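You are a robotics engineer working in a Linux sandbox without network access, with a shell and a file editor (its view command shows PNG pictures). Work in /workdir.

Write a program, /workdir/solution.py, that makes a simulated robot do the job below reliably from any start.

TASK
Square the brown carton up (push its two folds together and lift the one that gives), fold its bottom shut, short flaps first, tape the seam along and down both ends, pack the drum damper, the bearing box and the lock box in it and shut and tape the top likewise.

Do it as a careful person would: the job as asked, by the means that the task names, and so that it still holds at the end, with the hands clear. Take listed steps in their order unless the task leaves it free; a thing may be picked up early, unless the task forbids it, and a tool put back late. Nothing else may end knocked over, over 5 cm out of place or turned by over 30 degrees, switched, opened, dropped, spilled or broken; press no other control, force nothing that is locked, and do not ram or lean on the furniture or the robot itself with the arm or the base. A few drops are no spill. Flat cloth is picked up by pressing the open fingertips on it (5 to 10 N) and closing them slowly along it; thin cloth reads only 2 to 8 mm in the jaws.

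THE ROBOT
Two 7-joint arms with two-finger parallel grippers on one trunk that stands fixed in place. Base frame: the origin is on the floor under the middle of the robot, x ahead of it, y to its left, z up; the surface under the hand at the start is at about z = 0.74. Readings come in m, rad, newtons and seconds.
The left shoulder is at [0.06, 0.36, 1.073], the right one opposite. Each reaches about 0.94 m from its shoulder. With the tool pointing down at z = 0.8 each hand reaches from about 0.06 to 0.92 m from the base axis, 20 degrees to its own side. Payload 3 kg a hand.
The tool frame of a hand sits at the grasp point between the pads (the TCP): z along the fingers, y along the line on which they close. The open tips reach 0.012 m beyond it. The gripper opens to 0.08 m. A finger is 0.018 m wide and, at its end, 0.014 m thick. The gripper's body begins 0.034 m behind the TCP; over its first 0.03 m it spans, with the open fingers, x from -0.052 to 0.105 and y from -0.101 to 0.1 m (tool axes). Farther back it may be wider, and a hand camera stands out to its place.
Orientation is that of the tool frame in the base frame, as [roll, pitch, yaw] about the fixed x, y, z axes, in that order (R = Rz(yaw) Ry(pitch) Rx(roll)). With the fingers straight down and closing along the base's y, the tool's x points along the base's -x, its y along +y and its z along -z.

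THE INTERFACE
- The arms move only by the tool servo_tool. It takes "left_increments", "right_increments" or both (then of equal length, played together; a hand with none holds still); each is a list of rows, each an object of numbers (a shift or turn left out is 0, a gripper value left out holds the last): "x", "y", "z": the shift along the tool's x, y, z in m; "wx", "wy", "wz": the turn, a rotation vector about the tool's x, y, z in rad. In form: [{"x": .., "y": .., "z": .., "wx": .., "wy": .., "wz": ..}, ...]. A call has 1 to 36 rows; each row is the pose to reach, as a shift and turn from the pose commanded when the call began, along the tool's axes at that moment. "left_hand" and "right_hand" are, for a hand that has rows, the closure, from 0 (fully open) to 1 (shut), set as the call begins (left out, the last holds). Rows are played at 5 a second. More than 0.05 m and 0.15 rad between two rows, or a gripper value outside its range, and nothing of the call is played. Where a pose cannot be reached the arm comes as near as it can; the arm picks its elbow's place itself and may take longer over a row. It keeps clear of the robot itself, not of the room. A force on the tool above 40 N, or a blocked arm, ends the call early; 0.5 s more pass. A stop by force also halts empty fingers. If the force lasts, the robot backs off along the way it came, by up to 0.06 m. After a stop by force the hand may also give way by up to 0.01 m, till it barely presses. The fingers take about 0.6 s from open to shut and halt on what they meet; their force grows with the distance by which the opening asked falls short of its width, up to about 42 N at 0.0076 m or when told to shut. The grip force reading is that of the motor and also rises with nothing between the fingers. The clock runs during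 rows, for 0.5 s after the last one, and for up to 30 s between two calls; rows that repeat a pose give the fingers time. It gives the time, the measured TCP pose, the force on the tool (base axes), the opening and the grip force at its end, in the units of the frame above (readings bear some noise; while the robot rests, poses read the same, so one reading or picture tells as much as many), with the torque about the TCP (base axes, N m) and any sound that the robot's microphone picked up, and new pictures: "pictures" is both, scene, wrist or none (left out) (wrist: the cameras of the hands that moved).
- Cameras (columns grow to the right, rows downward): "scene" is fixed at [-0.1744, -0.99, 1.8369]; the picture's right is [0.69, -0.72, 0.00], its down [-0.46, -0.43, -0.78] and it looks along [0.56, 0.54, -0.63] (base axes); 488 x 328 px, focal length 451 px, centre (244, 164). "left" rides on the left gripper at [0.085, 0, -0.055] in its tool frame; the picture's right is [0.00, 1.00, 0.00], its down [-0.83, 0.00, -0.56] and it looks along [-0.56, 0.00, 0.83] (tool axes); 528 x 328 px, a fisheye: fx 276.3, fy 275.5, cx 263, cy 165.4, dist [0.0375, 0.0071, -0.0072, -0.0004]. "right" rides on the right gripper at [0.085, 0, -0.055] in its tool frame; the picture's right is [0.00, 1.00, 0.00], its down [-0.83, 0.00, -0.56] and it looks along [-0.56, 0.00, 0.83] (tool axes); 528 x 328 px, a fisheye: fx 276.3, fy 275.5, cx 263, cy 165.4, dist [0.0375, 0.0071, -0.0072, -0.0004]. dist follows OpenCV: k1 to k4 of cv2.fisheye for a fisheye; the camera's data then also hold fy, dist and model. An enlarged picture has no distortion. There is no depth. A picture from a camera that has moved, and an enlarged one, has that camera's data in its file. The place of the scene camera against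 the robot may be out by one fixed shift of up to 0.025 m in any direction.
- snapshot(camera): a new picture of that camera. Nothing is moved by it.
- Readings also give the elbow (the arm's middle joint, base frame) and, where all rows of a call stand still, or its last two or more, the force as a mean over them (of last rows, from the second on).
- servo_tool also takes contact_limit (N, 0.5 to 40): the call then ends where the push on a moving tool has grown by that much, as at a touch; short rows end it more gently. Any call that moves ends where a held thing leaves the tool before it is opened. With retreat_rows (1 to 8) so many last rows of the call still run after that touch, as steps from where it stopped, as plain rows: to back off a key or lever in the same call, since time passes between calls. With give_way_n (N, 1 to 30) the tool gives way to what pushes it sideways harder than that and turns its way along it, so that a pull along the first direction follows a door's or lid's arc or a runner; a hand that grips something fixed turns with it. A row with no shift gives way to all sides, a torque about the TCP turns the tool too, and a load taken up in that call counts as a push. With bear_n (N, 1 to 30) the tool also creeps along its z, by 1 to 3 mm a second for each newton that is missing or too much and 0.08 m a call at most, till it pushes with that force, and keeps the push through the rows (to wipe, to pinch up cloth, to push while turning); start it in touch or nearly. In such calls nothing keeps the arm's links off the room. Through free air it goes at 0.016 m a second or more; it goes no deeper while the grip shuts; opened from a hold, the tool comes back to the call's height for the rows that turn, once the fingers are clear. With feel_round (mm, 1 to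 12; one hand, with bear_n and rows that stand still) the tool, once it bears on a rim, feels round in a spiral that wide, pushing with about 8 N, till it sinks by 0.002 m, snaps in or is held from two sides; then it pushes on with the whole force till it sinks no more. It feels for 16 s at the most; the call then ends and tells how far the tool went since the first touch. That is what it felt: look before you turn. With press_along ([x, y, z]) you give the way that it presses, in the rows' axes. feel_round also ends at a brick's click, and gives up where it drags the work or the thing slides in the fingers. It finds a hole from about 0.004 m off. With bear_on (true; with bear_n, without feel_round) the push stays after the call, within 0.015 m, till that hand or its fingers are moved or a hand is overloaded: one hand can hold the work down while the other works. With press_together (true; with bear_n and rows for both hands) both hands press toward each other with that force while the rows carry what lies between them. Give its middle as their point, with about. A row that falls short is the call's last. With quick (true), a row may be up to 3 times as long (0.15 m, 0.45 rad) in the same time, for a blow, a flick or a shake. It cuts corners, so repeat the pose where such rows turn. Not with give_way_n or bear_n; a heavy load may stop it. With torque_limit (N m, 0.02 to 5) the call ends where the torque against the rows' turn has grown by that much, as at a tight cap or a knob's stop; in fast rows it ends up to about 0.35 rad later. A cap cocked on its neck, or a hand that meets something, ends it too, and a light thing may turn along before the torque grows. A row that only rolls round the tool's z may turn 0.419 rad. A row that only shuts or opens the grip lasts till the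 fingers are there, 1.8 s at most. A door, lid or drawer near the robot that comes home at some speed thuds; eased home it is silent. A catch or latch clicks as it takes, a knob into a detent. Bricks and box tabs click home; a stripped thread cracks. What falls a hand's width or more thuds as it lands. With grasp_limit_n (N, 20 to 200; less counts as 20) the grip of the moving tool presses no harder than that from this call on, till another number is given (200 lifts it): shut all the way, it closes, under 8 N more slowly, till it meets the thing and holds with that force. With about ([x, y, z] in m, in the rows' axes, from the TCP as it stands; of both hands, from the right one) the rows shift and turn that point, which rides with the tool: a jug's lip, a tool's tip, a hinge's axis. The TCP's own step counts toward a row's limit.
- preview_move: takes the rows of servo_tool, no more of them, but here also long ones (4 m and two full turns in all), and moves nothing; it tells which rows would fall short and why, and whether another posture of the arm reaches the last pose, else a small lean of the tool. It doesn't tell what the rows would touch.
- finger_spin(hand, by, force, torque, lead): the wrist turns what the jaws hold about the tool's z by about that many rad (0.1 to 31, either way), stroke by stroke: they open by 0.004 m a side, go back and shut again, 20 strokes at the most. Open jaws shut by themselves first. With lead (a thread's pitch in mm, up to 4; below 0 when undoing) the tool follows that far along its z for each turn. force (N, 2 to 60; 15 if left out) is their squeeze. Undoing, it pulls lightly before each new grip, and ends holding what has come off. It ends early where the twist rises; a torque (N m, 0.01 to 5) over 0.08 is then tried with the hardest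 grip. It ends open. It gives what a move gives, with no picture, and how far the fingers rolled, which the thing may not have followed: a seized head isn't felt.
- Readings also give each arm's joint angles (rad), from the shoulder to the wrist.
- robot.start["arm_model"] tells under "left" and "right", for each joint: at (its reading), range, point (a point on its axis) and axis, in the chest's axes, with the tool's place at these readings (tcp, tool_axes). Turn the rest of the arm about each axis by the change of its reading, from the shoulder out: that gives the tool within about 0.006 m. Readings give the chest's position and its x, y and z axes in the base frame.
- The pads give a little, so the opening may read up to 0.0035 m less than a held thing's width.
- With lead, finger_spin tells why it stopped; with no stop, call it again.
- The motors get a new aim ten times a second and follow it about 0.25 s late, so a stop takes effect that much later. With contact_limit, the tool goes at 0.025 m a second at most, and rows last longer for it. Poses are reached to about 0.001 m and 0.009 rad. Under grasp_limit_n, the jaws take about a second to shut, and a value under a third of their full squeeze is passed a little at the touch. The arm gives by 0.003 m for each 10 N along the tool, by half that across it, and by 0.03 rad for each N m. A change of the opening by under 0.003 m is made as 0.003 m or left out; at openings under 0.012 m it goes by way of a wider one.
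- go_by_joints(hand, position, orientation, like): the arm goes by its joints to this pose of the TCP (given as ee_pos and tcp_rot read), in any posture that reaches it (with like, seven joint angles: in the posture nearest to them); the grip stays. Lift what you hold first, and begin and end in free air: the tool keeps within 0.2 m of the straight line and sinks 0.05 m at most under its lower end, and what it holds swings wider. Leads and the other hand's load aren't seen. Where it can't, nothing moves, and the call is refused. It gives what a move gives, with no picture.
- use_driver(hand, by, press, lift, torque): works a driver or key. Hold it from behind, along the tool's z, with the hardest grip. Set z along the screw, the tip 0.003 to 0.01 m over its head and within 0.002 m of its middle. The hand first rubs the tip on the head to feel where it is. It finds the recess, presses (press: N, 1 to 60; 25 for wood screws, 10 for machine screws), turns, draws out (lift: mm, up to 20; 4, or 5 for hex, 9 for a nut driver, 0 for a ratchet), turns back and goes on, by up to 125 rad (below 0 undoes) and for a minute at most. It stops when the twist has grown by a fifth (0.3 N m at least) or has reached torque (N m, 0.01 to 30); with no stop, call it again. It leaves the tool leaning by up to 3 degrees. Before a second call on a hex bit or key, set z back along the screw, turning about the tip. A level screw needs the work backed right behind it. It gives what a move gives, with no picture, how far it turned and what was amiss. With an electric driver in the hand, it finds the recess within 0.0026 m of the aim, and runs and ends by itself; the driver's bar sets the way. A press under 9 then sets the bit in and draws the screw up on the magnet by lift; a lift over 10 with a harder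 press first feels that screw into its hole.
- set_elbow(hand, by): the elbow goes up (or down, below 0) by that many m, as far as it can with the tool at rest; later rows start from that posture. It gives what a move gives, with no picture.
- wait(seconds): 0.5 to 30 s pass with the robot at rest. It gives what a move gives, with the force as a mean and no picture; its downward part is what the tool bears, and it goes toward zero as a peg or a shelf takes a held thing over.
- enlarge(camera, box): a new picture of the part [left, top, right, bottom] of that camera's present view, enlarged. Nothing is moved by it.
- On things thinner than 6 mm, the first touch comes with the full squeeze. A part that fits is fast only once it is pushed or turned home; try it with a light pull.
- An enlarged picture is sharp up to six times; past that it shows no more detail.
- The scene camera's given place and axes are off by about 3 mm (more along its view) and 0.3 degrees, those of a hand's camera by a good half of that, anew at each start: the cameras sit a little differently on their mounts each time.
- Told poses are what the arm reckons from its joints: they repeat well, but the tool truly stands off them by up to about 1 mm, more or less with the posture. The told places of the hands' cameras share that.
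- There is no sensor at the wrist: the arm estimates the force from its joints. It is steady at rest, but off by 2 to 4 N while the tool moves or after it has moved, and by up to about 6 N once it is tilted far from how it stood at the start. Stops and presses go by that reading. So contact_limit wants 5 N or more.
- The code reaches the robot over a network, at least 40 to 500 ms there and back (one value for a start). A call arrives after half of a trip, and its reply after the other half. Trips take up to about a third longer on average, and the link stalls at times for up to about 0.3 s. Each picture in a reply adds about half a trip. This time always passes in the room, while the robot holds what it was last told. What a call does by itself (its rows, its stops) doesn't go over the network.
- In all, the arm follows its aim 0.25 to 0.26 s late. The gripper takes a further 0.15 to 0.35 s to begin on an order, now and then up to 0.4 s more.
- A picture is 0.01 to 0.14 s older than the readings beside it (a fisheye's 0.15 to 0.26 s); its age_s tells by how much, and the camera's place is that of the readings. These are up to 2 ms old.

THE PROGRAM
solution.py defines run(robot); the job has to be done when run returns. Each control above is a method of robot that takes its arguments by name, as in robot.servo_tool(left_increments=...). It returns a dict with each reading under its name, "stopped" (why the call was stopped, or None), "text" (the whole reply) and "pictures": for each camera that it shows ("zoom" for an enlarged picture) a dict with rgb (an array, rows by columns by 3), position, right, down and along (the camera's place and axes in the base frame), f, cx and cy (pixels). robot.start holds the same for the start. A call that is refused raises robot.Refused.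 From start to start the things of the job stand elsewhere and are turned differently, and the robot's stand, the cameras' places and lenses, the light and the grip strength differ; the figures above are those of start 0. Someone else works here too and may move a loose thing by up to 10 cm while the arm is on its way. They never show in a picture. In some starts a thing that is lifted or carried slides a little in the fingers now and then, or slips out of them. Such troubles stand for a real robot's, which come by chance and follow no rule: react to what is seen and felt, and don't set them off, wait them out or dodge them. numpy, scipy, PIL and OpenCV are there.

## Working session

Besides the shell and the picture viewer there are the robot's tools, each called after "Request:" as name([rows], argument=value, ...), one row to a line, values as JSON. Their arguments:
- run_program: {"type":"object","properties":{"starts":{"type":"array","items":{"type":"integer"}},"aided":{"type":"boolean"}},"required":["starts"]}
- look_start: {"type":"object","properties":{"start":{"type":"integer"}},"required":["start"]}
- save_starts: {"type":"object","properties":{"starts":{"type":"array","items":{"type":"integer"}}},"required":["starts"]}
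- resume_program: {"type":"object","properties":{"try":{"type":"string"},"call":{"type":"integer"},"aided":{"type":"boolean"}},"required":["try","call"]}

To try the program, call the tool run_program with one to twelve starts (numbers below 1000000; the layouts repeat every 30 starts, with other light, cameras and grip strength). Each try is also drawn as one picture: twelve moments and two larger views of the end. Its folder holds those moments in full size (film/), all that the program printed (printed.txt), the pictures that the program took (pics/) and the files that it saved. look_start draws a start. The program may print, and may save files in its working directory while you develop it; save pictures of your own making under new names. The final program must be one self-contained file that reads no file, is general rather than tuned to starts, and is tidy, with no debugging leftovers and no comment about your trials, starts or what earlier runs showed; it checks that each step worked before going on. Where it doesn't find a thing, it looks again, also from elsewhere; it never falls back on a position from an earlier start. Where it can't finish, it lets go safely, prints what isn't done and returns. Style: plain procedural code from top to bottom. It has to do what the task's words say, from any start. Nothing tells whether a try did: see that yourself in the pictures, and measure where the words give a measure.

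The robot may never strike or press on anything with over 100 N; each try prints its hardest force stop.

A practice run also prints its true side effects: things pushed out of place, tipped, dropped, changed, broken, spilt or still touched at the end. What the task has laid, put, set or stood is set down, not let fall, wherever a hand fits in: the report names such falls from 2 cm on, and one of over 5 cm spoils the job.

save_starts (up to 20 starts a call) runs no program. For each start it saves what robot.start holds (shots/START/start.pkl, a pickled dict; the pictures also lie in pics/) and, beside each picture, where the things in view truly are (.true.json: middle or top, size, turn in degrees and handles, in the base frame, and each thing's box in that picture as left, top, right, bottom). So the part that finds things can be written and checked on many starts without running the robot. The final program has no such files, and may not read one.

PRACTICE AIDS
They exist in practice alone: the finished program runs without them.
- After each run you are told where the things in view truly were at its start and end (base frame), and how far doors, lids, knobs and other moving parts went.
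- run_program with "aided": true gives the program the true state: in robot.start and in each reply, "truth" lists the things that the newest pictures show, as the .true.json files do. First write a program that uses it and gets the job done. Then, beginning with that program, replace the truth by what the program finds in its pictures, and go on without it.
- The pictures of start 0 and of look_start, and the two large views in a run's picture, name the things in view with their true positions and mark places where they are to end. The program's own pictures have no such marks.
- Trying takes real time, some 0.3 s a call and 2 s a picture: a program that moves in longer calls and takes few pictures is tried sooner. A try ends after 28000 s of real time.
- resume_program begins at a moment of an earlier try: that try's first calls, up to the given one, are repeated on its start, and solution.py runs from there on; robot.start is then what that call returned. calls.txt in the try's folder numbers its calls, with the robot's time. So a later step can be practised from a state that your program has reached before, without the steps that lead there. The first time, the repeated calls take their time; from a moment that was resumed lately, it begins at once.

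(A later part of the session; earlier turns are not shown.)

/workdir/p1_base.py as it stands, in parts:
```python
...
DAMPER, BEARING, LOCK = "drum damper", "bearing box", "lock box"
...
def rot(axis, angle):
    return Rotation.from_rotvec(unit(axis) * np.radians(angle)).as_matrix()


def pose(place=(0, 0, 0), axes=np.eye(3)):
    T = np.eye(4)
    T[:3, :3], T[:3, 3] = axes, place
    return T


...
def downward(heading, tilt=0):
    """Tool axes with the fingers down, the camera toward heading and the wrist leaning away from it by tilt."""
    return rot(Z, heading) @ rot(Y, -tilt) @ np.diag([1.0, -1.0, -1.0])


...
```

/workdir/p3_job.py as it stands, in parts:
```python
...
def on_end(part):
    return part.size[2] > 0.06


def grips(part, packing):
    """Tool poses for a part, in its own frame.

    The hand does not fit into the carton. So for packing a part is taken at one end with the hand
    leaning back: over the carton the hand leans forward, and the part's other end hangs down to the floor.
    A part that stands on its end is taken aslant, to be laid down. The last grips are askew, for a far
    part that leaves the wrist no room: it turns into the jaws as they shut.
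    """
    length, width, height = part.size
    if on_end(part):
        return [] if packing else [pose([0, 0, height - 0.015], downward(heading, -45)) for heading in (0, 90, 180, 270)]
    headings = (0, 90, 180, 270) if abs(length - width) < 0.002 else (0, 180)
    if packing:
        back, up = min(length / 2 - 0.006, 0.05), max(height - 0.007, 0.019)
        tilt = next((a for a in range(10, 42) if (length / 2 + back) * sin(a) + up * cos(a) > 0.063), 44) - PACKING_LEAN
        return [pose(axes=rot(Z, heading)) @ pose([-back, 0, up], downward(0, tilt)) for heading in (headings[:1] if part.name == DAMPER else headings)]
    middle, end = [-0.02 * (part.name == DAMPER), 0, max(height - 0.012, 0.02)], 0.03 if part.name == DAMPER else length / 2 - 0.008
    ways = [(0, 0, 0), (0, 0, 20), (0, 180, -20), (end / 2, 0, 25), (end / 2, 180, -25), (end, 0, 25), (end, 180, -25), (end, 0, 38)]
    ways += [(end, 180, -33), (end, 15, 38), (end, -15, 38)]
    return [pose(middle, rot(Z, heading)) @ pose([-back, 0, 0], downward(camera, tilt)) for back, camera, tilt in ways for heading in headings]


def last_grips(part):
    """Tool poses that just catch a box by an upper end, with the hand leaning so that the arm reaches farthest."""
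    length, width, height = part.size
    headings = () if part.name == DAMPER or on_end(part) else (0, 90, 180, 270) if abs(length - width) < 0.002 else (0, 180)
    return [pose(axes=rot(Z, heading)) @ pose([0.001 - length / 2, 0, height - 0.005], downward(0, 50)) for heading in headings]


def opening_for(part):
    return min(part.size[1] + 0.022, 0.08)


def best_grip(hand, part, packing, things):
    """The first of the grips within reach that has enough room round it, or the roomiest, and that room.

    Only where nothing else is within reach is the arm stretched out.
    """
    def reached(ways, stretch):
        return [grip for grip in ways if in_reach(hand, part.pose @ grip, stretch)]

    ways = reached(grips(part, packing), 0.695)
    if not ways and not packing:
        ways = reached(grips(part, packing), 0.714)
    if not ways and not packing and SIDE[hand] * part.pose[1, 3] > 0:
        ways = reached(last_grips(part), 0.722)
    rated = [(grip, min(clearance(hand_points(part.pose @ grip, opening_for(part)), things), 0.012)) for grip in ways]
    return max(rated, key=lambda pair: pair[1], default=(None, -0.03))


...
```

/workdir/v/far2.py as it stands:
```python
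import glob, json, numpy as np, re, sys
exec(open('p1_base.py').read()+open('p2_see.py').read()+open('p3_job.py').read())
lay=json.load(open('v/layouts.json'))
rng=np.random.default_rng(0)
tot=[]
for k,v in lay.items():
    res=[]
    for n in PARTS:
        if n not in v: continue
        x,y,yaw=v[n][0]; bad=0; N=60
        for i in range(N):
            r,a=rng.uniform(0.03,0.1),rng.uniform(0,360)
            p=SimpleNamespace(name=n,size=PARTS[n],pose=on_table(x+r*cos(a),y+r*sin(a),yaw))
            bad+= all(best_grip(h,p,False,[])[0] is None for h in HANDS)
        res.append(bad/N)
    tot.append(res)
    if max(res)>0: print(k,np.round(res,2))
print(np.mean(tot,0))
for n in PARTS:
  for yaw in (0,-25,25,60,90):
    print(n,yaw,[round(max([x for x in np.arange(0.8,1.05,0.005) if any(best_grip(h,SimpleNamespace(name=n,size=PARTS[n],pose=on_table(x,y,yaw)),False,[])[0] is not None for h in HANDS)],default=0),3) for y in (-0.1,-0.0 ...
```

View /workdir/v/a.png

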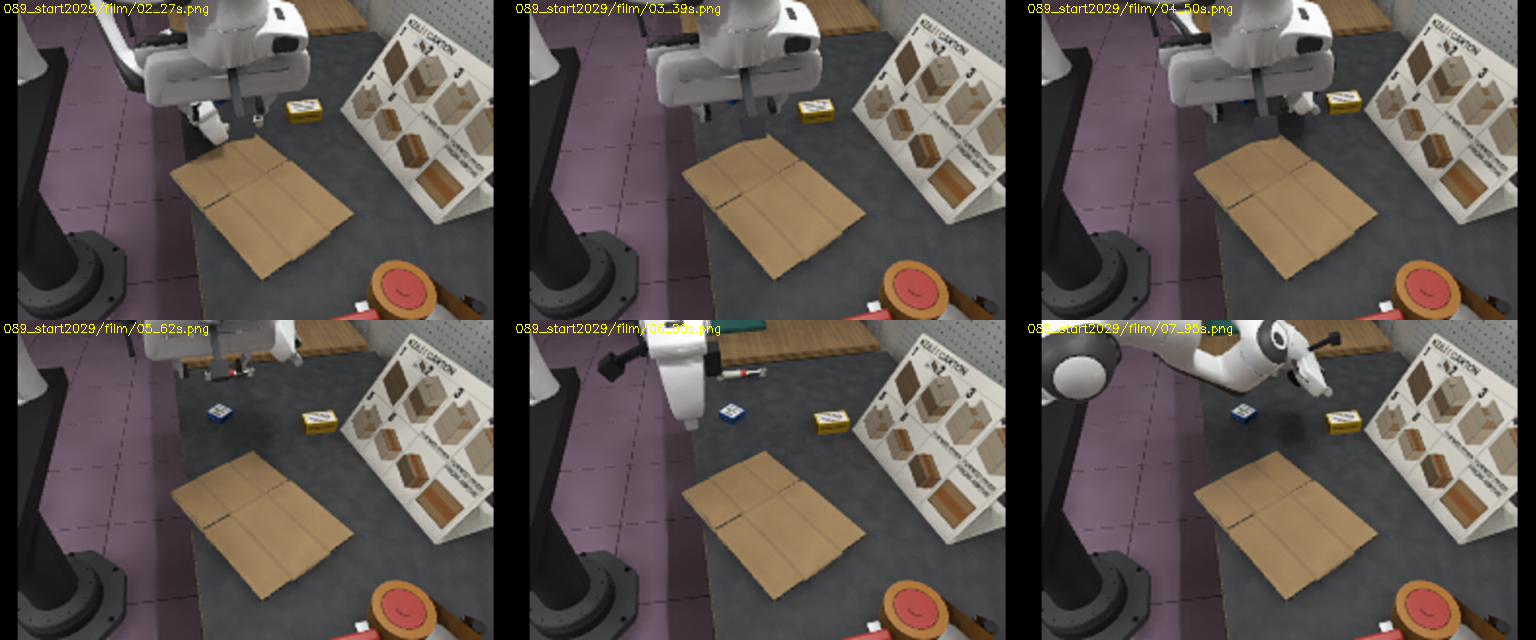

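```bash
cd /workdir && python3 - <<'EOF'
s=open('p3_job.py').read()
s=s.replace('''def grips(part, packing):
    """Tool poses''','''def headings_for(part):
    return (0, 90, 180, 270) if abs(part.size[0] - part.size[1]) < 0.002 else (0, 180)


def grips(part, packing):
    """Tool poses''')
s=s.replace('''    length, width, height = part.size
    if on_end(part):
        return [] if packing''','''    (length, _, height), headings = part.size, headings_for(part)
    if on_end(part):
        return [] if packing''')
s=s.replace('''    headings = (0, 90, 180, 270) if abs(length - width) < 0.002 else (0, 180)
    if packing:''','''    if packing:''')
old=s[s.index('def last_grips(part):'):s.index('def opening_for(part):')]
s=s.replace(old,'''def far_grips(part):
    """Tool poses that just catch a box by an upper end, with the hand leaning so that the arm reaches farthest."""
    end = pose([0.001 - part.size[0] / 2, 0, part.size[2] - 0.005], downward(0, 50))
    return [] if part.name == DAMPER or on_end(part) else [pose(axes=rot(Z, heading)) @ end for heading in headings_for(part)]


''')
s=s.replace('reached(last_grips(part), 0.722)','reached(far_grips(part), 0.722)')
open('p3_job.py','w').write(s)
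EOF
diff p3_job_v3.py p3_job.py; python3 v/far2.py | sed 's/np.float64//g' | grep -v "damper\|bearing" | head -5; cat p1_base.py p2_see.py p3_job.py > solution.py; cp solution.py final_v4.py; python3 -c "import solution"
```

```text
95a96,99
> def headings_for(part):
>     return (0, 90, 180, 270) if abs(part.size[0] - part.size[1]) < 0.002 else (0, 180)
> 
> 
104c108
<     length, width, height = part.size
---
>     (length, _, height), headings = part.size, headings_for(part)
107d110
<     headings = (0, 90, 180, 270) if abs(length - width) < 0.002 else (0, 180)
117a121,126
> def far_grips(part):
>     """Tool poses that just catch a box by an upper end, with the hand leaning so that the arm reaches farthest."""
>     end = pose([0.001 - part.size[0] / 2, 0, part.size[2] - 0.005], downward(0, 50))
>     return [] if part.name == DAMPER or on_end(part) else [pose(axes=rot(Z, heading)) @ end for heading in headings_for(part)]
> 
> 
123,126c132,143
<     """The first of the grips within reach that has enough room round it, or the roomiest, and that room."""
<     ways = grips(part, packing)
<     ways = ([grip for grip in ways if in_reach(hand, part.pose @ grip)]
<             or [grip for grip in ways if not packing and in_reach(hand, part.pose @ grip, 0.714)])
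---
>     """The first of the grips within reach that has enough room round it, or the roomiest, and that room.
> 
>     Only where nothing else is within reach is the arm stretched out.
>     """
>     def reached(ways, stretch):
>         return [grip for grip in ways if in_reach(hand, part.pose @ grip, stretch)]
> 
>     ways = reached(grips(part, packing), 0.695)
>     if not ways and not packing:
>         ways = reached(grips(part, packing), 0.714)
>     if not ways and not packing and SIDE[hand] * part.pose[1, 3] > 0:
>         ways = reached(far_grips(part), 0.722)
3 [0.   0.   0.17]
12 [0.   0.   0.18]
19 [0.   0.   0.03]
[0.         0.         0.01597222]
lock box 0 [(0.965), (0.945), (0.9), (0.945), (0.965), (0.98), (0.99), (1.0)]
```

Request:
run_program(starts=[2034,2035,2036,2037,2038,2039,2040,2041,2042,2043,2044,2045])

```text
start 2034: the program ran to its end; ended at 1110 s after 517 calls; force stops 0; side effects: bearing box was let fall 2 cm into its place; picture: runs/090_start2034/film.png
truly, at the start (base frame, m): brown carton middle [0.713, -0.172, 0.742], turned -103.0 degrees; drum damper middle [0.81, 0.062, 0.753], turned -7.0 degrees; brown carton inside top [0.669, -0.162, 0.818], turned -103.0 degrees; bearing box middle [0.68, 0.234, 0.752], turned -50.0 degrees; lock box middle [0.856, 0.156, 0.759], turned -36.0 degrees; brown carton back bottom flap middle [0.592, -0.298, 0.751], turned to 0.0 degrees (shut 90.0, open 0.0); brown carton back wall middle [0.679, -0.318, 0.751], turned to 178.0 degrees (shut 90.0, open 0.0); brown carton right wall middle [0.672, -0.347, 0.744], turned to 2.0 degrees (shut 90.0, open 0.0); brown carton front bottom flap middle [0.626, -0.152, 0.742], turned to 0.0 degrees (shut 90.0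, open 0.0); brown carton back top flap middle [0.766, -0.338, 0.751], turned to 0.0 degrees (shut 90.0, open 0.0); brown carton left bottom flap middle [0.637, -0.123, 0.748], turned to 0.0 degrees (shut 90.0, open 0.0); brown carton left wall middle [0.72, -0.142, 0.748], turned to 2.0 degrees (shut 90.0, open 0.0); brown carton front top flap middle [0.799, -0.192, 0.742], turned to 0.0 degrees (shut 90.0, open 0.0); brown carton left top flap middle [0.802, -0.161, 0.748], turned to 0.0 degrees (shut 90.0, open 0.0); red tape gun middle [0.754, -0.533, 0.769], turned 28.0 degrees
truly, at the end (base frame, m): brown carton middle [0.659, -0.004, 0.792], turned -3.0 degrees; brown carton back top flap middle [0.659, -0.12, 0.843], turned to 89.9 degrees (shut 90.0, open 0.0); brown carton front top flap middle [0.657, -0.042, 0.843], turned to 90.2 degrees (shut 90.0, open 0.0); brown carton left top flap middle [0.59, -0.076, 0.839], turned to 89.9 degrees (shut 90.0, open 0.0); brown carton back wall middle [0.657, -0.158, 0.792], turned to 92.3 degrees (shut 90.0, open 0.0); brown carton right top flap middle [0.727, -0.086, 0.839], turned to 89.9 degrees (shut 90.0, open 0.0); brown carton left wall middle [0.551, -0.076, 0.792], turned to 87.7 degrees (shut 90.0, open 0.0); brown carton right wall middle [0.765, -0.086, 0.792], turned to 87.7 degrees (shut 90.0, open 0.0); red tape gun middle [0.762, -0.525, 0.769], turned 28.0 degrees
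truly, parts that move: brown carton back bottom flap turns from 90 (shut) to 0 (open) degrees: 0 at the start, -0.2 to 90 on the way, 90 at the end; brown carton back wall turns from 90 (shut) to 0 (open) degrees: 178 at the start, 45 to 178 on the way, 92.3 at the end; brown carton right wall turns from 90 (shut) to 0 (open) degrees: 2 at the start, 2 to 135 on the way, 87.7 at the end; brown carton front bottom flap turns from 90 (shut) to 0 (open) degrees: 0 at the start, 0 to 90.3 on the way, 90 at the end; brown carton back top flap turns from 90 (shut) to 0 (open) degrees: 0 at the start, -134.3 to 90.3 on the way, 89.9 at the end; brown carton left bottom flap turns from 90 (shut) to 0 (open) degrees: 0 at the start, 0 to 118.6 on the way, 89.7 at the end; brown carton left wall turns from 90 (shut) to 0 (open) degrees: 2 at the start, 2 to 135 on the way, 87.7 at the end; brown carton front top flap turns from 90 (shut) to 0 (open) degrees: 0 at the start, -128.3 to 90.3 on the way, 90.2 at the end
The lock box slipped out of the fingers.
The tape gun slipped out of the fingers.
The carton is packed and taped at the bottom and the top.

start 2035: the program ran to its end; ended at 777 s after 408 calls; force stops 0; side effects: bearing box was let fall 3 cm into its place; lock box was let fall 2 cm into its place; picture: runs/090_start2035/film.png
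truly, at the start (base frame, m): brown carton middle [0.747, -0.153, 0.742], turned -93.0 degrees; drum damper middle [0.789, 0.038, 0.753], turned 11.0 degrees; brown carton inside top [0.702, -0.15, 0.818], turned -93.0 degrees; bearing box middle [0.663, 0.178, 0.752], turned -59.0 degrees; lock box middle [0.779, 0.181, 0.759], turned 2.0 degrees; brown carton back bottom flap middle [0.65, -0.298, 0.751], turned to 0.0 degrees (shut 90.0, open 0.0); brown carton back wall middle [0.739, -0.302, 0.751], turned to 178.0 degrees (shut 90.0, open 0.0); brown carton right wall middle [0.737, -0.333, 0.744], turned to 2.0 degrees (shut 90.0, open 0.0); brown carton front bottom flap middle [0.658, -0.148, 0.742], turned to 0.0 degrees (shut 90.0, open 0.0); brown carton left bottom flap middle [0.664, -0.118, 0.748], turned to 0.0 degrees (shut 90.0, open 0.0); brown carton back top flap middle [0.828, -0.307, 0.751], turned to 0.0 degrees (shut 90.0, open 0.0); brown carton left wall middle [0.748, -0.123, 0.748], turned to 2.0 degrees (shut 90.0, open 0.0); brown carton front top flap middle [0.835, -0.157, 0.742], turned to 0.0 degrees (shut 90.0, open 0.0); red tape gun middle [0.733, -0.588, 0.769], turned 21.0 degrees; brown carton left top flap middle [0.833, -0.127, 0.748], turned to 0.0 degrees (shut 90.0, open 0.0)
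truly, at the end (base frame, m): brown carton middle [0.66, -0.007, 0.792], turned -4.0 degrees; brown carton back top flap middle [0.659, -0.123, 0.843], turned to 90.0 degrees (shut 90.0, open 0.0); brown carton front top flap middle [0.657, -0.045, 0.843], turned to 90.2 degrees (shut 90.0, open 0.0); brown carton left top flap middle [0.589, -0.078, 0.839], turned to 89.9 degrees (shut 90.0, open 0.0); brown carton back wall middle [0.656, -0.161, 0.792], turned to 92.5 degrees (shut 90.0, open 0.0); brown carton right top flap middle [0.726, -0.09, 0.839], turned to 89.9 degrees (shut 90.0, open 0.0); brown carton left wall middle [0.551, -0.077, 0.792], turned to 87.5 degrees (shut 90.0, open 0.0); brown carton right wall middle [0.765, -0.091, 0.792], turned to 87.5 degrees (shut 90.0, open 0.0)
truly, parts that move: brown carton back bottom flap turns from 90 (shut) to 0 (open) degrees: 0 at the start, 0 to 90.1 on the way, 90 at the end; brown carton back wall turns from 90 (shut) to 0 (open) degrees: 178 at the start, 45 to 178 on the way, 92.5 at the end; brown carton right wall turns from 90 (shut) to 0 (open) degrees: 2 at the start, 2 to 135 on the way, 87.5 at the end; brown carton front bottom flap turns from 90 (shut) to 0 (open) degrees: 0 at the start, 0 to 90.3 on the way, 90 at the end; brown carton left bottom flap turns from 90 (shut) to 0 (open) degrees: 0 at the start, 0 to 116.3 on the way, 89.7 at the end; brown carton back top flap turns from 90 (shut) to 0 (open) degrees: 0 at the start, -132 to 90.3 on the way, 90 at the end; brown carton left wall turns from 90 (shut) to 0 (open) degrees: 2 at the start, 2 to 135 on the way, 87.5 at the end; brown carton front top flap turns from 90 (shut) to 0 (open) degrees: 0 at the start, -128.7 to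 90.3 on the way, 90.2 at the end
The carton is packed and taped at the bottom and the top.

start 2036: the program ran to its end; ended at 888 s after 395 calls; force stops 0; side effects: bearing box was let fall 3 cm into its place; lock box was let fall 2 cm into its place; picture: runs/090_start2036/film.png
truly, at the start (base frame, m): brown carton middle [0.697, -0.166, 0.742], turned -59.0 degrees; drum damper middle [0.806, 0.084, 0.753], turned 25.0 degrees; brown carton inside top [0.659, -0.189, 0.818], turned -59.0 degrees; bearing box middle [0.599, 0.135, 0.752], turned -83.0 degrees; lock box middle [0.834, 0.181, 0.759], turned -1.0 degrees; brown carton back bottom flap middle [0.699, -0.34, 0.751], turned to 0.0 degrees (shut 90.0, open 0.0); brown carton front bottom flap middle [0.621, -0.212, 0.742], turned to 0.0 degrees (shut 90.0, open 0.0); brown carton left bottom flap middle [0.609, -0.184, 0.748], turned to 0.0 degrees (shut 90.0, open 0.0); brown carton back wall middle [0.775, -0.294, 0.751], turned to 178.0 degrees (shut 90.0, open 0.0); brown carton left wall middle [0.681, -0.14, 0.748], turned to 2.0 degrees (shut 90.0, open 0.0); brown carton back top flap middle [0.851, -0.248, 0.751], turned to 0.0 degrees (shut 90.0, open 0.0); brown carton left top flap middle [0.754, -0.096, 0.748], turned to 0.0 degrees (shut 90.0, open 0.0); brown carton front top flap middle [0.773, -0.12, 0.742], turned to 0.0 degrees (shut 90.0, open 0.0)
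truly, at the end (base frame, m): brown carton middle [0.658, -0.004, 0.792], turned 0.0 degrees; brown carton front top flap middle [0.658, -0.042, 0.843], turned to 90.1 degrees (shut 90.0, open 0.0); brown carton back top flap middle [0.661, -0.12, 0.843], turned to 89.9 degrees (shut 90.0, open 0.0); brown carton left top flap middle [0.591, -0.08, 0.839], turned to 89.8 degrees (shut 90.0, open 0.0); brown carton back wall middle [0.661, -0.158, 0.792], turned to 91.2 degrees (shut 90.0, open 0.0); brown carton right top flap middle [0.728, -0.082, 0.839], turned to 89.8 degrees (shut 90.0, open 0.0); brown carton left wall middle [0.552, -0.081, 0.792], turned to 88.8 degrees (shut 90.0, open 0.0); brown carton right wall middle [0.766, -0.081, 0.792], turned to 88.8 degrees (shut 90.0, open 0.0)
truly, parts that move: brown carton back bottom flap turns from 90 (shut) to 0 (open) degrees: 0 at the start, -0.1 to 90.3 on the way, 90 at the end; brown carton front bottom flap turns from 90 (shut) to 0 (open) degrees: 0 at the start, 0 to 90.3 on the way, 90 at the end; brown carton left bottom flap turns from 90 (shut) to 0 (open) degrees: 0 at the start, 0 to 118.2 on the way, 89.7 at the end; brown carton back wall turns from 90 (shut) to 0 (open) degrees: 178 at the start, 45 to 178 on the way, 91.2 at the end; brown carton left wall turns from 90 (shut) to 0 (open) degrees: 2 at the start, 2 to 135 on the way, 88.8 at the end; brown carton back top flap turns from 90 (shut) to 0 (open) degrees: 0 at the start, -129.4 to 90.3 on the way, 89.9 at the end; brown carton left top flap turns from 90 (shut) to 0 (open) degrees: 0 at the start, 0 to 90 on the way, 89.8 at the end; brown carton front top flap turns from 90 (shut) to 0 (open) degrees: 0 at the start, -131.4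 to 90.3 on the way, 90.1 at the end
The carton is packed and taped at the bottom and the top.

start 2037: the program ran to its end; ended at 867 s after 393 calls; force stops 0; side effects: drum damper was let fall 3 cm into its place; bearing box was let fall 4 cm into its place; lock box was let fall 2 cm into its place; picture: runs/090_start2037/film.png
truly, at the start (base frame, m): brown carton middle [0.714, -0.168, 0.742], turned -69.0 degrees; drum damper middle [0.693, 0.044, 0.753], turned -29.0 degrees; brown carton inside top [0.673, -0.184, 0.818], turned -69.0 degrees; bearing box middle [0.591, 0.155, 0.752], turned -87.0 degrees; lock box middle [0.809, 0.2, 0.759], turned 1.0 degrees; brown carton left bottom flap middle [0.624, -0.17, 0.748], turned to 0.0 degrees (shut 90.0, open 0.0); brown carton front bottom flap middle [0.631, -0.2, 0.742], turned to 0.0 degrees (shut 90.0, open 0.0); brown carton left wall middle [0.703, -0.14, 0.748], turned to 2.0 degrees (shut 90.0, open 0.0); brown carton back bottom flap middle [0.686, -0.34, 0.751], turned to 0.0 degrees (shut 90.0, open 0.0); brown carton right bottom flap middle [0.7, -0.366, 0.744], turned to -0.0 degrees (shut 90.0, open 0.0); brown carton back wall middle [0.769, -0.307, 0.751], turned to 178.0 degrees (shut 90.0, open 0.0); brown carton left top flap middle [0.782, -0.109, 0.748], turned to 0.0 degrees (shut 90.0, open 0.0); brown carton front top flap middle [0.797, -0.135, 0.742], turned to 0.0 degrees (shut 90.0, open 0.0); brown carton back top flap middle [0.851, -0.275, 0.751], turned to 0.0 degrees (shut 90.0, open 0.0)
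truly, at the end (base frame, m): brown carton middle [0.659, -0.007, 0.792], turned -2.0 degrees; brown carton back top flap middle [0.66, -0.122, 0.843], turned to 90.0 degrees (shut 90.0, open 0.0); brown carton front top flap middle [0.658, -0.045, 0.843], turned to 90.2 degrees (shut 90.0, open 0.0); brown carton left top flap middle [0.59, -0.08, 0.839], turned to 89.9 degrees (shut 90.0, open 0.0); brown carton back wall middle [0.658, -0.16, 0.792], turned to 91.8 degrees (shut 90.0, open 0.0); brown carton right top flap middle [0.727, -0.086, 0.839], turned to 89.9 degrees (shut 90.0, open 0.0); brown carton left wall middle [0.552, -0.08, 0.792], turned to 88.2 degrees (shut 90.0, open 0.0); brown carton right wall middle [0.765, -0.087, 0.792], turned to 88.2 degrees (shut 90.0, open 0.0)
truly, parts that move: brown carton left bottom flap turns from 90 (shut) to 0 (open) degrees: 0 at the start, 0 to 118.1 on the way, 89.7 at the end; brown carton front bottom flap turns from 90 (shut) to 0 (open) degrees: 0 at the start, 0 to 90.3 on the way, 90 at the end; brown carton left wall turns from 90 (shut) to 0 (open) degrees: 2 at the start, 2 to 135 on the way, 88.2 at the end; brown carton back bottom flap turns from 90 (shut) to 0 (open) degrees: 0 at the start, -0.2 to 90.2 on the way, 90 at the end; brown carton right bottom flap turns from 90 (shut) to 0 (open) degrees: -0 at the start, -0 to 117.5 on the way, 89.7 at the end; brown carton back wall turns from 90 (shut) to 0 (open) degrees: 178 at the start, 45 to 178 on the way, 91.8 at the end; brown carton left top flap turns from 90 (shut) to 0 (open) degrees: 0 at the start, 0 to 90 on the way, 89.9 at the end; brown carton front top flap turns from 90 (shut) to 0 (open) degrees: 0 at the start, -128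 to 90.3 on the way, 90.2 at the end
The carton is packed and taped at the bottom and the top.

start 2038: the program ran to its end; ended at 990 s after 492 calls; force stops 0; side effects: none; picture: runs/090_start2038/film.png
truly, at the start (base frame, m): brown carton middle [0.753, -0.164, 0.742], turned -125.0 degrees; drum damper middle [0.743, 0.057, 0.753], turned 10.0 degrees; brown carton inside top [0.716, -0.138, 0.818], turned -125.0 degrees; bearing box middle [0.63, 0.192, 0.752], turned -77.0 degrees; lock box middle [0.754, 0.158, 0.759], turned 4.0 degrees; brown carton back bottom flap middle [0.594, -0.236, 0.751], turned to 0.0 degrees (shut 90.0, open 0.0); brown carton right bottom flap middle [0.58, -0.263, 0.744], turned to -0.0 degrees (shut 90.0, open 0.0); brown carton back wall middle [0.667, -0.287, 0.751], turned to 178.0 degrees (shut 90.0, open 0.0); brown carton back top flap middle [0.74, -0.338, 0.751], turned to 0.0 degrees (shut 90.0, open 0.0); brown carton front bottom flap middle [0.679, -0.113, 0.742], turned to 0.0 degrees (shut 90.0, open 0.0); brown carton left bottom flap middle [0.7, -0.091, 0.748], turned to 0.0 degrees (shut 90.0, open 0.0); brown carton left wall middle [0.77, -0.139, 0.748], turned to 2.0 degrees (shut 90.0, open 0.0); brown carton front top flap middle [0.826, -0.214, 0.742], turned to 0.0 degrees (shut 90.0, open 0.0); brown carton left top flap middle [0.84, -0.187, 0.748], turned to 0.0 degrees (shut 90.0, open 0.0)
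truly, at the end (base frame, m): brown carton middle [0.66, -0.002, 0.792], turned -1.0 degrees; brown carton front top flap middle [0.659, -0.04, 0.843], turned to 90.1 degrees (shut 90.0, open 0.0); brown carton back top flap middle [0.661, -0.117, 0.843], turned to 89.9 degrees (shut 90.0, open 0.0); brown carton left top flap middle [0.591, -0.076, 0.839], turned to 89.8 degrees (shut 90.0, open 0.0); brown carton back wall middle [0.66, -0.155, 0.792], turned to 91.4 degrees (shut 90.0, open 0.0); brown carton right top flap middle [0.728, -0.081, 0.839], turned to 89.8 degrees (shut 90.0, open 0.0); brown carton left wall middle [0.553, -0.076, 0.792], turned to 88.6 degrees (shut 90.0, open 0.0); brown carton right wall middle [0.767, -0.081, 0.792], turned to 88.6 degrees (shut 90.0, open 0.0)
truly, parts that move: brown carton back bottom flap turns from 90 (shut) to 0 (open) degrees: 0 at the start, 0 to 90.2 on the way, 90 at the end; brown carton right bottom flap turns from 90 (shut) to 0 (open) degrees: -0 at the start, -0 to 117.1 on the way, 89.7 at the end; brown carton back wall turns from 90 (shut) to 0 (open) degrees: 178 at the start, 45 to 178 on the way, 91.4 at the end; brown carton back top flap turns from 90 (shut) to 0 (open) degrees: 0 at the start, -128.9 to 90.2 on the way, 89.9 at the end; brown carton front bottom flap turns from 90 (shut) to 0 (open) degrees: 0 at the start, 0 to 90.3 on the way, 90 at the end; brown carton left bottom flap turns from 90 (shut) to 0 (open) degrees: 0 at the start, 0 to 119.2 on the way, 89.7 at the end; brown carton left wall turns from 90 (shut) to 0 (open) degrees: 2 at the start, 2 to 135 on the way, 88.6 at the end; brown carton front top flap turns from 90 (shut) to 0 (open) degrees: 0 at the start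, -131.8 to 90.3 on the way, 90.1 at the end
The bottom needs another strip.
The carton is packed and taped at the bottom and the top.

start 2039: the program ran to its end; ended at 815 s after 389 calls; force stops 0; side effects: bearing box was let fall 4 cm into its place; lock box was let fall 2 cm into its place; picture: runs/090_start2039/film.png
truly, at the start (base frame, m): brown carton middle [0.654, -0.127, 0.742], turned -93.0 degrees; drum damper middle [0.663, 0.051, 0.753], turned -28.0 degrees; brown carton inside top [0.609, -0.125, 0.818], turned -93.0 degrees; bearing box middle [0.642, 0.215, 0.752], turned -55.0 degrees; lock box middle [0.752, 0.196, 0.759], turned -44.0 degrees; brown carton back bottom flap middle [0.556, -0.272, 0.751], turned to 0.0 degrees (shut 90.0, open 0.0); brown carton back wall middle [0.645, -0.277, 0.751], turned to 178.0 degrees (shut 90.0, open 0.0); brown carton front bottom flap middle [0.565, -0.122, 0.742], turned to 0.0 degrees (shut 90.0, open 0.0); brown carton back top flap middle [0.734, -0.282, 0.751], turned to 0.0 degrees (shut 90.0, open 0.0); brown carton left bottom flap middle [0.571, -0.092, 0.748], turned to 0.0 degrees (shut 90.0, open 0.0); brown carton left wall middle [0.655, -0.097, 0.748], turned to 2.0 degrees (shut 90.0, open 0.0); brown carton front top flap middle [0.742, -0.132, 0.742], turned to 0.0 degrees (shut 90.0, open 0.0); brown carton left top flap middle [0.74, -0.102, 0.748], turned to 0.0 degrees (shut 90.0, open 0.0)
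truly, at the end (base frame, m): brown carton middle [0.662, -0.004, 0.792], turned -3.0 degrees; brown carton back top flap middle [0.661, -0.12, 0.843], turned to 89.9 degrees (shut 90.0, open 0.0); brown carton front top flap middle [0.659, -0.043, 0.843], turned to 90.2 degrees (shut 90.0, open 0.0); brown carton left top flap middle [0.592, -0.076, 0.839], turned to 89.8 degrees (shut 90.0, open 0.0); brown carton back wall middle [0.659, -0.158, 0.792], turned to 92.5 degrees (shut 90.0, open 0.0); brown carton right top flap middle [0.729, -0.087, 0.839], turned to 89.8 degrees (shut 90.0, open 0.0); brown carton left wall middle [0.553, -0.075, 0.792], turned to 87.5 degrees (shut 90.0, open 0.0); brown carton right wall middle [0.767, -0.088, 0.792], turned to 87.5 degrees (shut 90.0, open 0.0)
truly, parts that move: brown carton back bottom flap turns from 90 (shut) to 0 (open) degrees: 0 at the start, -0.1 to 90.3 on the way, 90 at the end; brown carton back wall turns from 90 (shut) to 0 (open) degrees: 178 at the start, 45 to 178 on the way, 92.5 at the end; brown carton front bottom flap turns from 90 (shut) to 0 (open) degrees: 0 at the start, 0 to 90.3 on the way, 90 at the end; brown carton back top flap turns from 90 (shut) to 0 (open) degrees: 0 at the start, -130.2 to 90.2 on the way, 89.9 at the end; brown carton left bottom flap turns from 90 (shut) to 0 (open) degrees: 0 at the start, 0 to 118.1 on the way, 89.7 at the end; brown carton left wall turns from 90 (shut) to 0 (open) degrees: 2 at the start, 2 to 135 on the way, 87.5 at the end; brown carton front top flap turns from 90 (shut) to 0 (open) degrees: 0 at the start, -131.7 to 90.3 on the way, 90.2 at the end; brown carton left top flap turns from 90 (shut) to 0 (open) degrees: 0 at the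 start, 0 to 90 on the way, 89.8 at the end
The carton is packed and taped at the bottom and the top.

start 2040: the program ran to its end; ended at 865 s after 459 calls; force stops 0; side effects: none; picture: runs/090_start2040/film.png
truly, at the start (base frame, m): brown carton middle [0.751, -0.132, 0.742], turned -108.0 degrees; drum damper middle [0.657, 0.074, 0.753], turned 12.0 degrees; brown carton inside top [0.709, -0.118, 0.818], turned -108.0 degrees; bearing box middle [0.701, 0.172, 0.752], turned -73.0 degrees; lock box middle [0.859, 0.174, 0.759], turned 8.0 degrees; brown carton back bottom flap middle [0.62, -0.246, 0.751], turned to 0.0 degrees (shut 90.0, open 0.0); brown carton right bottom flap middle [0.614, -0.276, 0.744], turned to -0.0 degrees (shut 90.0, open 0.0); brown carton back wall middle [0.704, -0.274, 0.751], turned to 178.0 degrees (shut 90.0, open 0.0); brown carton back top flap middle [0.789, -0.302, 0.751], turned to 0.0 degrees (shut 90.0, open 0.0); brown carton front bottom flap middle [0.667, -0.104, 0.742], turned to 0.0 degrees (shut 90.0, open 0.0); brown carton left bottom flap middle [0.68, -0.077, 0.748], turned to 0.0 degrees (shut 90.0, open 0.0); brown carton left wall middle [0.76, -0.103, 0.748], turned to 2.0 degrees (shut 90.0, open 0.0); brown carton front top flap middle [0.835, -0.159, 0.742], turned to 0.0 degrees (shut 90.0, open 0.0); brown carton left top flap middle [0.841, -0.129, 0.748], turned to 0.0 degrees (shut 90.0, open 0.0)
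truly, at the end (base frame, m): brown carton middle [0.661, 0.0, 0.792], turned -2.0 degrees; brown carton front top flap middle [0.659, -0.039, 0.843], turned to 90.2 degrees (shut 90.0, open 0.0); brown carton back top flap middle [0.659, -0.116, 0.843], turned to 89.8 degrees (shut 90.0, open 0.0); brown carton left top flap middle [0.591, -0.074, 0.839], turned to 89.9 degrees (shut 90.0, open 0.0); brown carton back wall middle [0.658, -0.154, 0.792], turned to 91.3 degrees (shut 90.0, open 0.0); brown carton right top flap middle [0.728, -0.081, 0.839], turned to 89.9 degrees (shut 90.0, open 0.0); brown carton left wall middle [0.552, -0.073, 0.792], turned to 88.7 degrees (shut 90.0, open 0.0)
truly, parts that move: brown carton back bottom flap turns from 90 (shut) to 0 (open) degrees: 0 at the start, -0.2 to 90.3 on the way, 90 at the end; brown carton right bottom flap turns from 90 (shut) to 0 (open) degrees: -0 at the start, -0 to 119.7 on the way, 89.7 at the end; brown carton back wall turns from 90 (shut) to 0 (open) degrees: 178 at the start, 45 to 178 on the way, 91.3 at the end; brown carton back top flap turns from 90 (shut) to 0 (open) degrees: 0 at the start, -131.6 to 90.1 on the way, 89.8 at the end; brown carton front bottom flap turns from 90 (shut) to 0 (open) degrees: 0 at the start, 0 to 90.3 on the way, 90 at the end; brown carton left bottom flap turns from 90 (shut) to 0 (open) degrees: 0 at the start, 0 to 119 on the way, 89.7 at the end; brown carton left wall turns from 90 (shut) to 0 (open) degrees: 2 at the start, 2 to 135 on the way, 88.7 at the end; brown carton front top flap turns from 90 (shut) to 0 (open) degrees: 0 at the start, -131 to 90.3 on the way, 90.2 at the end
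The fingers missed the bearing box.
The tape gun slipped out of the fingers.
The tape gun slipped out of the fingers.
The carton is packed and taped at the bottom and the top.

start 2041: the program ran to its end; ended at 926 s after 419 calls; force stops 0; side effects: bearing box was let fall 3 cm into its place; picture: runs/090_start2041/film.png
truly, at the start (base frame, m): drum damper middle [0.715, 0.014, 0.753], turned -8.0 degrees; brown carton inside top [0.702, -0.159, 0.818], turned -121.0 degrees; bearing box middle [0.693, 0.201, 0.752], turned -69.0 degrees; lock box middle [0.84, 0.207, 0.759], turned -35.0 degrees; brown carton back bottom flap middle [0.587, -0.265, 0.751], turned to 0.0 degrees (shut 90.0, open 0.0); brown carton right bottom flap middle [0.575, -0.293, 0.744], turned to -0.0 degrees (shut 90.0, open 0.0); brown carton back wall middle [0.663, -0.311, 0.751], turned to 178.0 degrees (shut 90.0, open 0.0); brown carton front bottom flap middle [0.664, -0.137, 0.742], turned to 0.0 degrees (shut 90.0, open 0.0); brown carton back top flap middle [0.74, -0.356, 0.751], turned to 0.0 degrees (shut 90.0, open 0.0); brown carton left bottom flap middle [0.683, -0.113, 0.748], turned to 0.0 degrees (shut 90.0, open 0.0); brown carton left wall middle [0.756, -0.156, 0.748], turned to 2.0 degrees (shut 90.0, open 0.0); brown carton front top flap middle [0.816, -0.228, 0.742], turned to 0.0 degrees (shut 90.0, open 0.0); red tape gun middle [0.752, -0.517, 0.769], turned -8.0 degrees; brown carton left top flap middle [0.828, -0.2, 0.748], turned to 0.0 degrees (shut 90.0, open 0.0)
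truly, at the end (base frame, m): brown carton middle [0.657, -0.002, 0.792], turned -2.0 degrees; brown carton front top flap middle [0.655, -0.04, 0.843], turned to 90.1 degrees (shut 90.0, open 0.0); brown carton back top flap middle [0.658, -0.118, 0.843], turned to 89.9 degrees (shut 90.0, open 0.0); brown carton left top flap middle [0.588, -0.075, 0.839], turned to 89.8 degrees (shut 90.0, open 0.0); brown carton back wall middle [0.657, -0.156, 0.792], turned to 92.5 degrees (shut 90.0, open 0.0); brown carton right top flap middle [0.725, -0.083, 0.839], turned to 89.8 degrees (shut 90.0, open 0.0); brown carton left wall middle [0.55, -0.075, 0.792], turned to 87.5 degrees (shut 90.0, open 0.0); brown carton right wall middle [0.764, -0.083, 0.792], turned to 87.5 degrees (shut 90.0, open 0.0); red tape gun middle [0.753, -0.514, 0.769], turned -6.0 degrees
truly, parts that move: brown carton back bottom flap turns from 90 (shut) to 0 (open) degrees: 0 at the start, -0.1 to 90.3 on the way, 90 at the end; brown carton right bottom flap turns from 90 (shut) to 0 (open) degrees: -0 at the start, -0 to 117.4 on the way, 89.7 at the end; brown carton back wall turns from 90 (shut) to 0 (open) degrees: 178 at the start, 45 to 178 on the way, 92.5 at the end; brown carton front bottom flap turns from 90 (shut) to 0 (open) degrees: 0 at the start, 0 to 90.3 on the way, 90 at the end; brown carton back top flap turns from 90 (shut) to 0 (open) degrees: 0 at the start, -130 to 90.3 on the way, 89.9 at the end; brown carton left bottom flap turns from 90 (shut) to 0 (open) degrees: 0 at the start, 0 to 118.2 on the way, 89.7 at the end; brown carton left wall turns from 90 (shut) to 0 (open) degrees: 2 at the start, 2 to 135 on the way, 87.5 at the end; brown carton front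 top flap turns from 90 (shut) to 0 (open) degrees: 0 at the start, -130.8 to 90.3 on the way, 90.1 at the end
The lock box slipped out of the fingers.
The carton is packed and taped at the bottom and the top.

start 2042: the program ran to its end; ended at 823 s after 405 calls; force stops 0; side effects: lock box was let fall 2 cm into its place; picture: runs/090_start2042/film.png
truly, at the start (base frame, m): brown carton middle [0.671, -0.129, 0.742], turned -80.0 degrees; drum damper middle [0.714, 0.029, 0.753], turned 2.0 degrees; brown carton inside top [0.627, -0.137, 0.818], turned -80.0 degrees; bearing box middle [0.663, 0.214, 0.752], turned -69.0 degrees; lock box middle [0.836, 0.125, 0.759], turned -9.0 degrees; brown carton back bottom flap middle [0.61, -0.293, 0.751], turned to 0.0 degrees (shut 90.0, open 0.0); brown carton right bottom flap middle [0.62, -0.322, 0.744], turned to -0.0 degrees (shut 90.0, open 0.0); brown carton front bottom flap middle [0.583, -0.145, 0.742], turned to 0.0 degrees (shut 90.0, open 0.0); brown carton left bottom flap middle [0.582, -0.115, 0.748], turned to 0.0 degrees (shut 90.0, open 0.0); brown carton back wall middle [0.698, -0.277, 0.751], turned to 178.0 degrees (shut 90.0, open 0.0); brown carton left wall middle [0.665, -0.1, 0.748], turned to 2.0 degrees (shut 90.0, open 0.0); brown carton back top flap middle [0.785, -0.261, 0.751], turned to 0.0 degrees (shut 90.0, open 0.0); brown carton front top flap middle [0.758, -0.113, 0.742], turned to 0.0 degrees (shut 90.0, open 0.0); brown carton left top flap middle [0.749, -0.084, 0.748], turned to 0.0 degrees (shut 90.0, open 0.0)
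truly, at the end (base frame, m): brown carton middle [0.66, -0.003, 0.792], turned -3.0 degrees; brown carton front top flap middle [0.658, -0.041, 0.843], turned to 90.2 degrees (shut 90.0, open 0.0); brown carton back top flap middle [0.661, -0.118, 0.843], turned to 90.0 degrees (shut 90.0, open 0.0); brown carton left top flap middle [0.591, -0.075, 0.839], turned to 89.9 degrees (shut 90.0, open 0.0); brown carton back wall middle [0.659, -0.156, 0.792], turned to 92.5 degrees (shut 90.0, open 0.0); brown carton right top flap middle [0.728, -0.084, 0.839], turned to 89.9 degrees (shut 90.0, open 0.0); brown carton left wall middle [0.553, -0.075, 0.792], turned to 87.5 degrees (shut 90.0, open 0.0); brown carton right wall middle [0.766, -0.084, 0.792], turned to 87.5 degrees (shut 90.0, open 0.0)
truly, parts that move: brown carton back bottom flap turns from 90 (shut) to 0 (open) degrees: 0 at the start, -0.2 to 90.1 on the way, 90 at the end; brown carton right bottom flap turns from 90 (shut) to 0 (open) degrees: -0 at the start, -0 to 119 on the way, 89.7 at the end; brown carton front bottom flap turns from 90 (shut) to 0 (open) degrees: 0 at the start, 0 to 90.3 on the way, 90 at the end; brown carton left bottom flap turns from 90 (shut) to 0 (open) degrees: 0 at the start, 0 to 119.6 on the way, 89.7 at the end; brown carton back wall turns from 90 (shut) to 0 (open) degrees: 178 at the start, 45 to 178 on the way, 92.5 at the end; brown carton left wall turns from 90 (shut) to 0 (open) degrees: 2 at the start, 2 to 135 on the way, 87.5 at the end; brown carton back top flap turns from 90 (shut) to 0 (open) degrees: 0 at the start, -130 to 90.3 on the way, 90 at the end; brown carton front top flap turns from 90 (shut) to 0 (open) degrees: 0 at the start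, -131.1 to 90.3 on the way, 90.2 at the end
The tape gun slipped out of the fingers.
The carton is packed and taped at the bottom and the top.

start 2043: the program ran to its end; ended at 852 s after 392 calls; force stops 0; side effects: drum damper was let fall 2 cm into its place; bearing box was let fall 3 cm into its place; picture: runs/090_start2043/film.png
truly, at the start (base frame, m): brown carton middle [0.672, -0.145, 0.742], turned -85.0 degrees; drum damper middle [0.797, 0.063, 0.753], turned 2.0 degrees; brown carton inside top [0.627, -0.149, 0.818], turned -85.0 degrees; bearing box middle [0.716, 0.176, 0.752], turned -51.0 degrees; lock box middle [0.905, 0.147, 0.759], turned -16.0 degrees; brown carton back bottom flap middle [0.597, -0.302, 0.751], turned to 0.0 degrees (shut 90.0, open 0.0); brown carton right bottom flap middle [0.604, -0.332, 0.744], turned to -0.0 degrees (shut 90.0, open 0.0); brown carton back wall middle [0.686, -0.294, 0.751], turned to 178.0 degrees (shut 90.0, open 0.0); brown carton right wall middle [0.689, -0.324, 0.744], turned to 2.0 degrees (shut 90.0, open 0.0); brown carton right top flap middle [0.773, -0.316, 0.744], turned to -0.0 degrees (shut 90.0, open 0.0); brown carton back top flap middle [0.774, -0.285, 0.751], turned to 0.0 degrees (shut 90.0, open 0.0); brown carton front bottom flap middle [0.583, -0.153, 0.742], turned to 0.0 degrees (shut 90.0, open 0.0); brown carton left bottom flap middle [0.584, -0.123, 0.748], turned to 0.0 degrees (shut 90.0, open 0.0); brown carton left wall middle [0.669, -0.115, 0.748], turned to 2.0 degrees (shut 90.0, open 0.0); red tape gun middle [0.836, -0.54, 0.769], turned 24.0 degrees; brown carton front top flap middle [0.76, -0.136, 0.742], turned to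 0.0 degrees (shut 90.0, open 0.0)
truly, at the end (base frame, m): brown carton middle [0.674, -0.001, 0.792], turned -1.0 degrees; brown carton front top flap middle [0.673, -0.039, 0.843], turned to 90.2 degrees (shut 90.0, open 0.0); brown carton back top flap middle [0.673, -0.116, 0.843], turned to 90.0 degrees (shut 90.0, open 0.0); brown carton left top flap middle [0.605, -0.076, 0.839], turned to 89.9 degrees (shut 90.0, open 0.0); brown carton back wall middle [0.673, -0.154, 0.792], turned to 90.8 degrees (shut 90.0, open 0.0); brown carton right top flap middle [0.742, -0.079, 0.839], turned to 89.9 degrees (shut 90.0, open 0.0); brown carton left wall middle [0.566, -0.076, 0.792], turned to 89.2 degrees (shut 90.0, open 0.0); brown carton right wall middle [0.78, -0.08, 0.792], turned to 89.2 degrees (shut 90.0, open 0.0)
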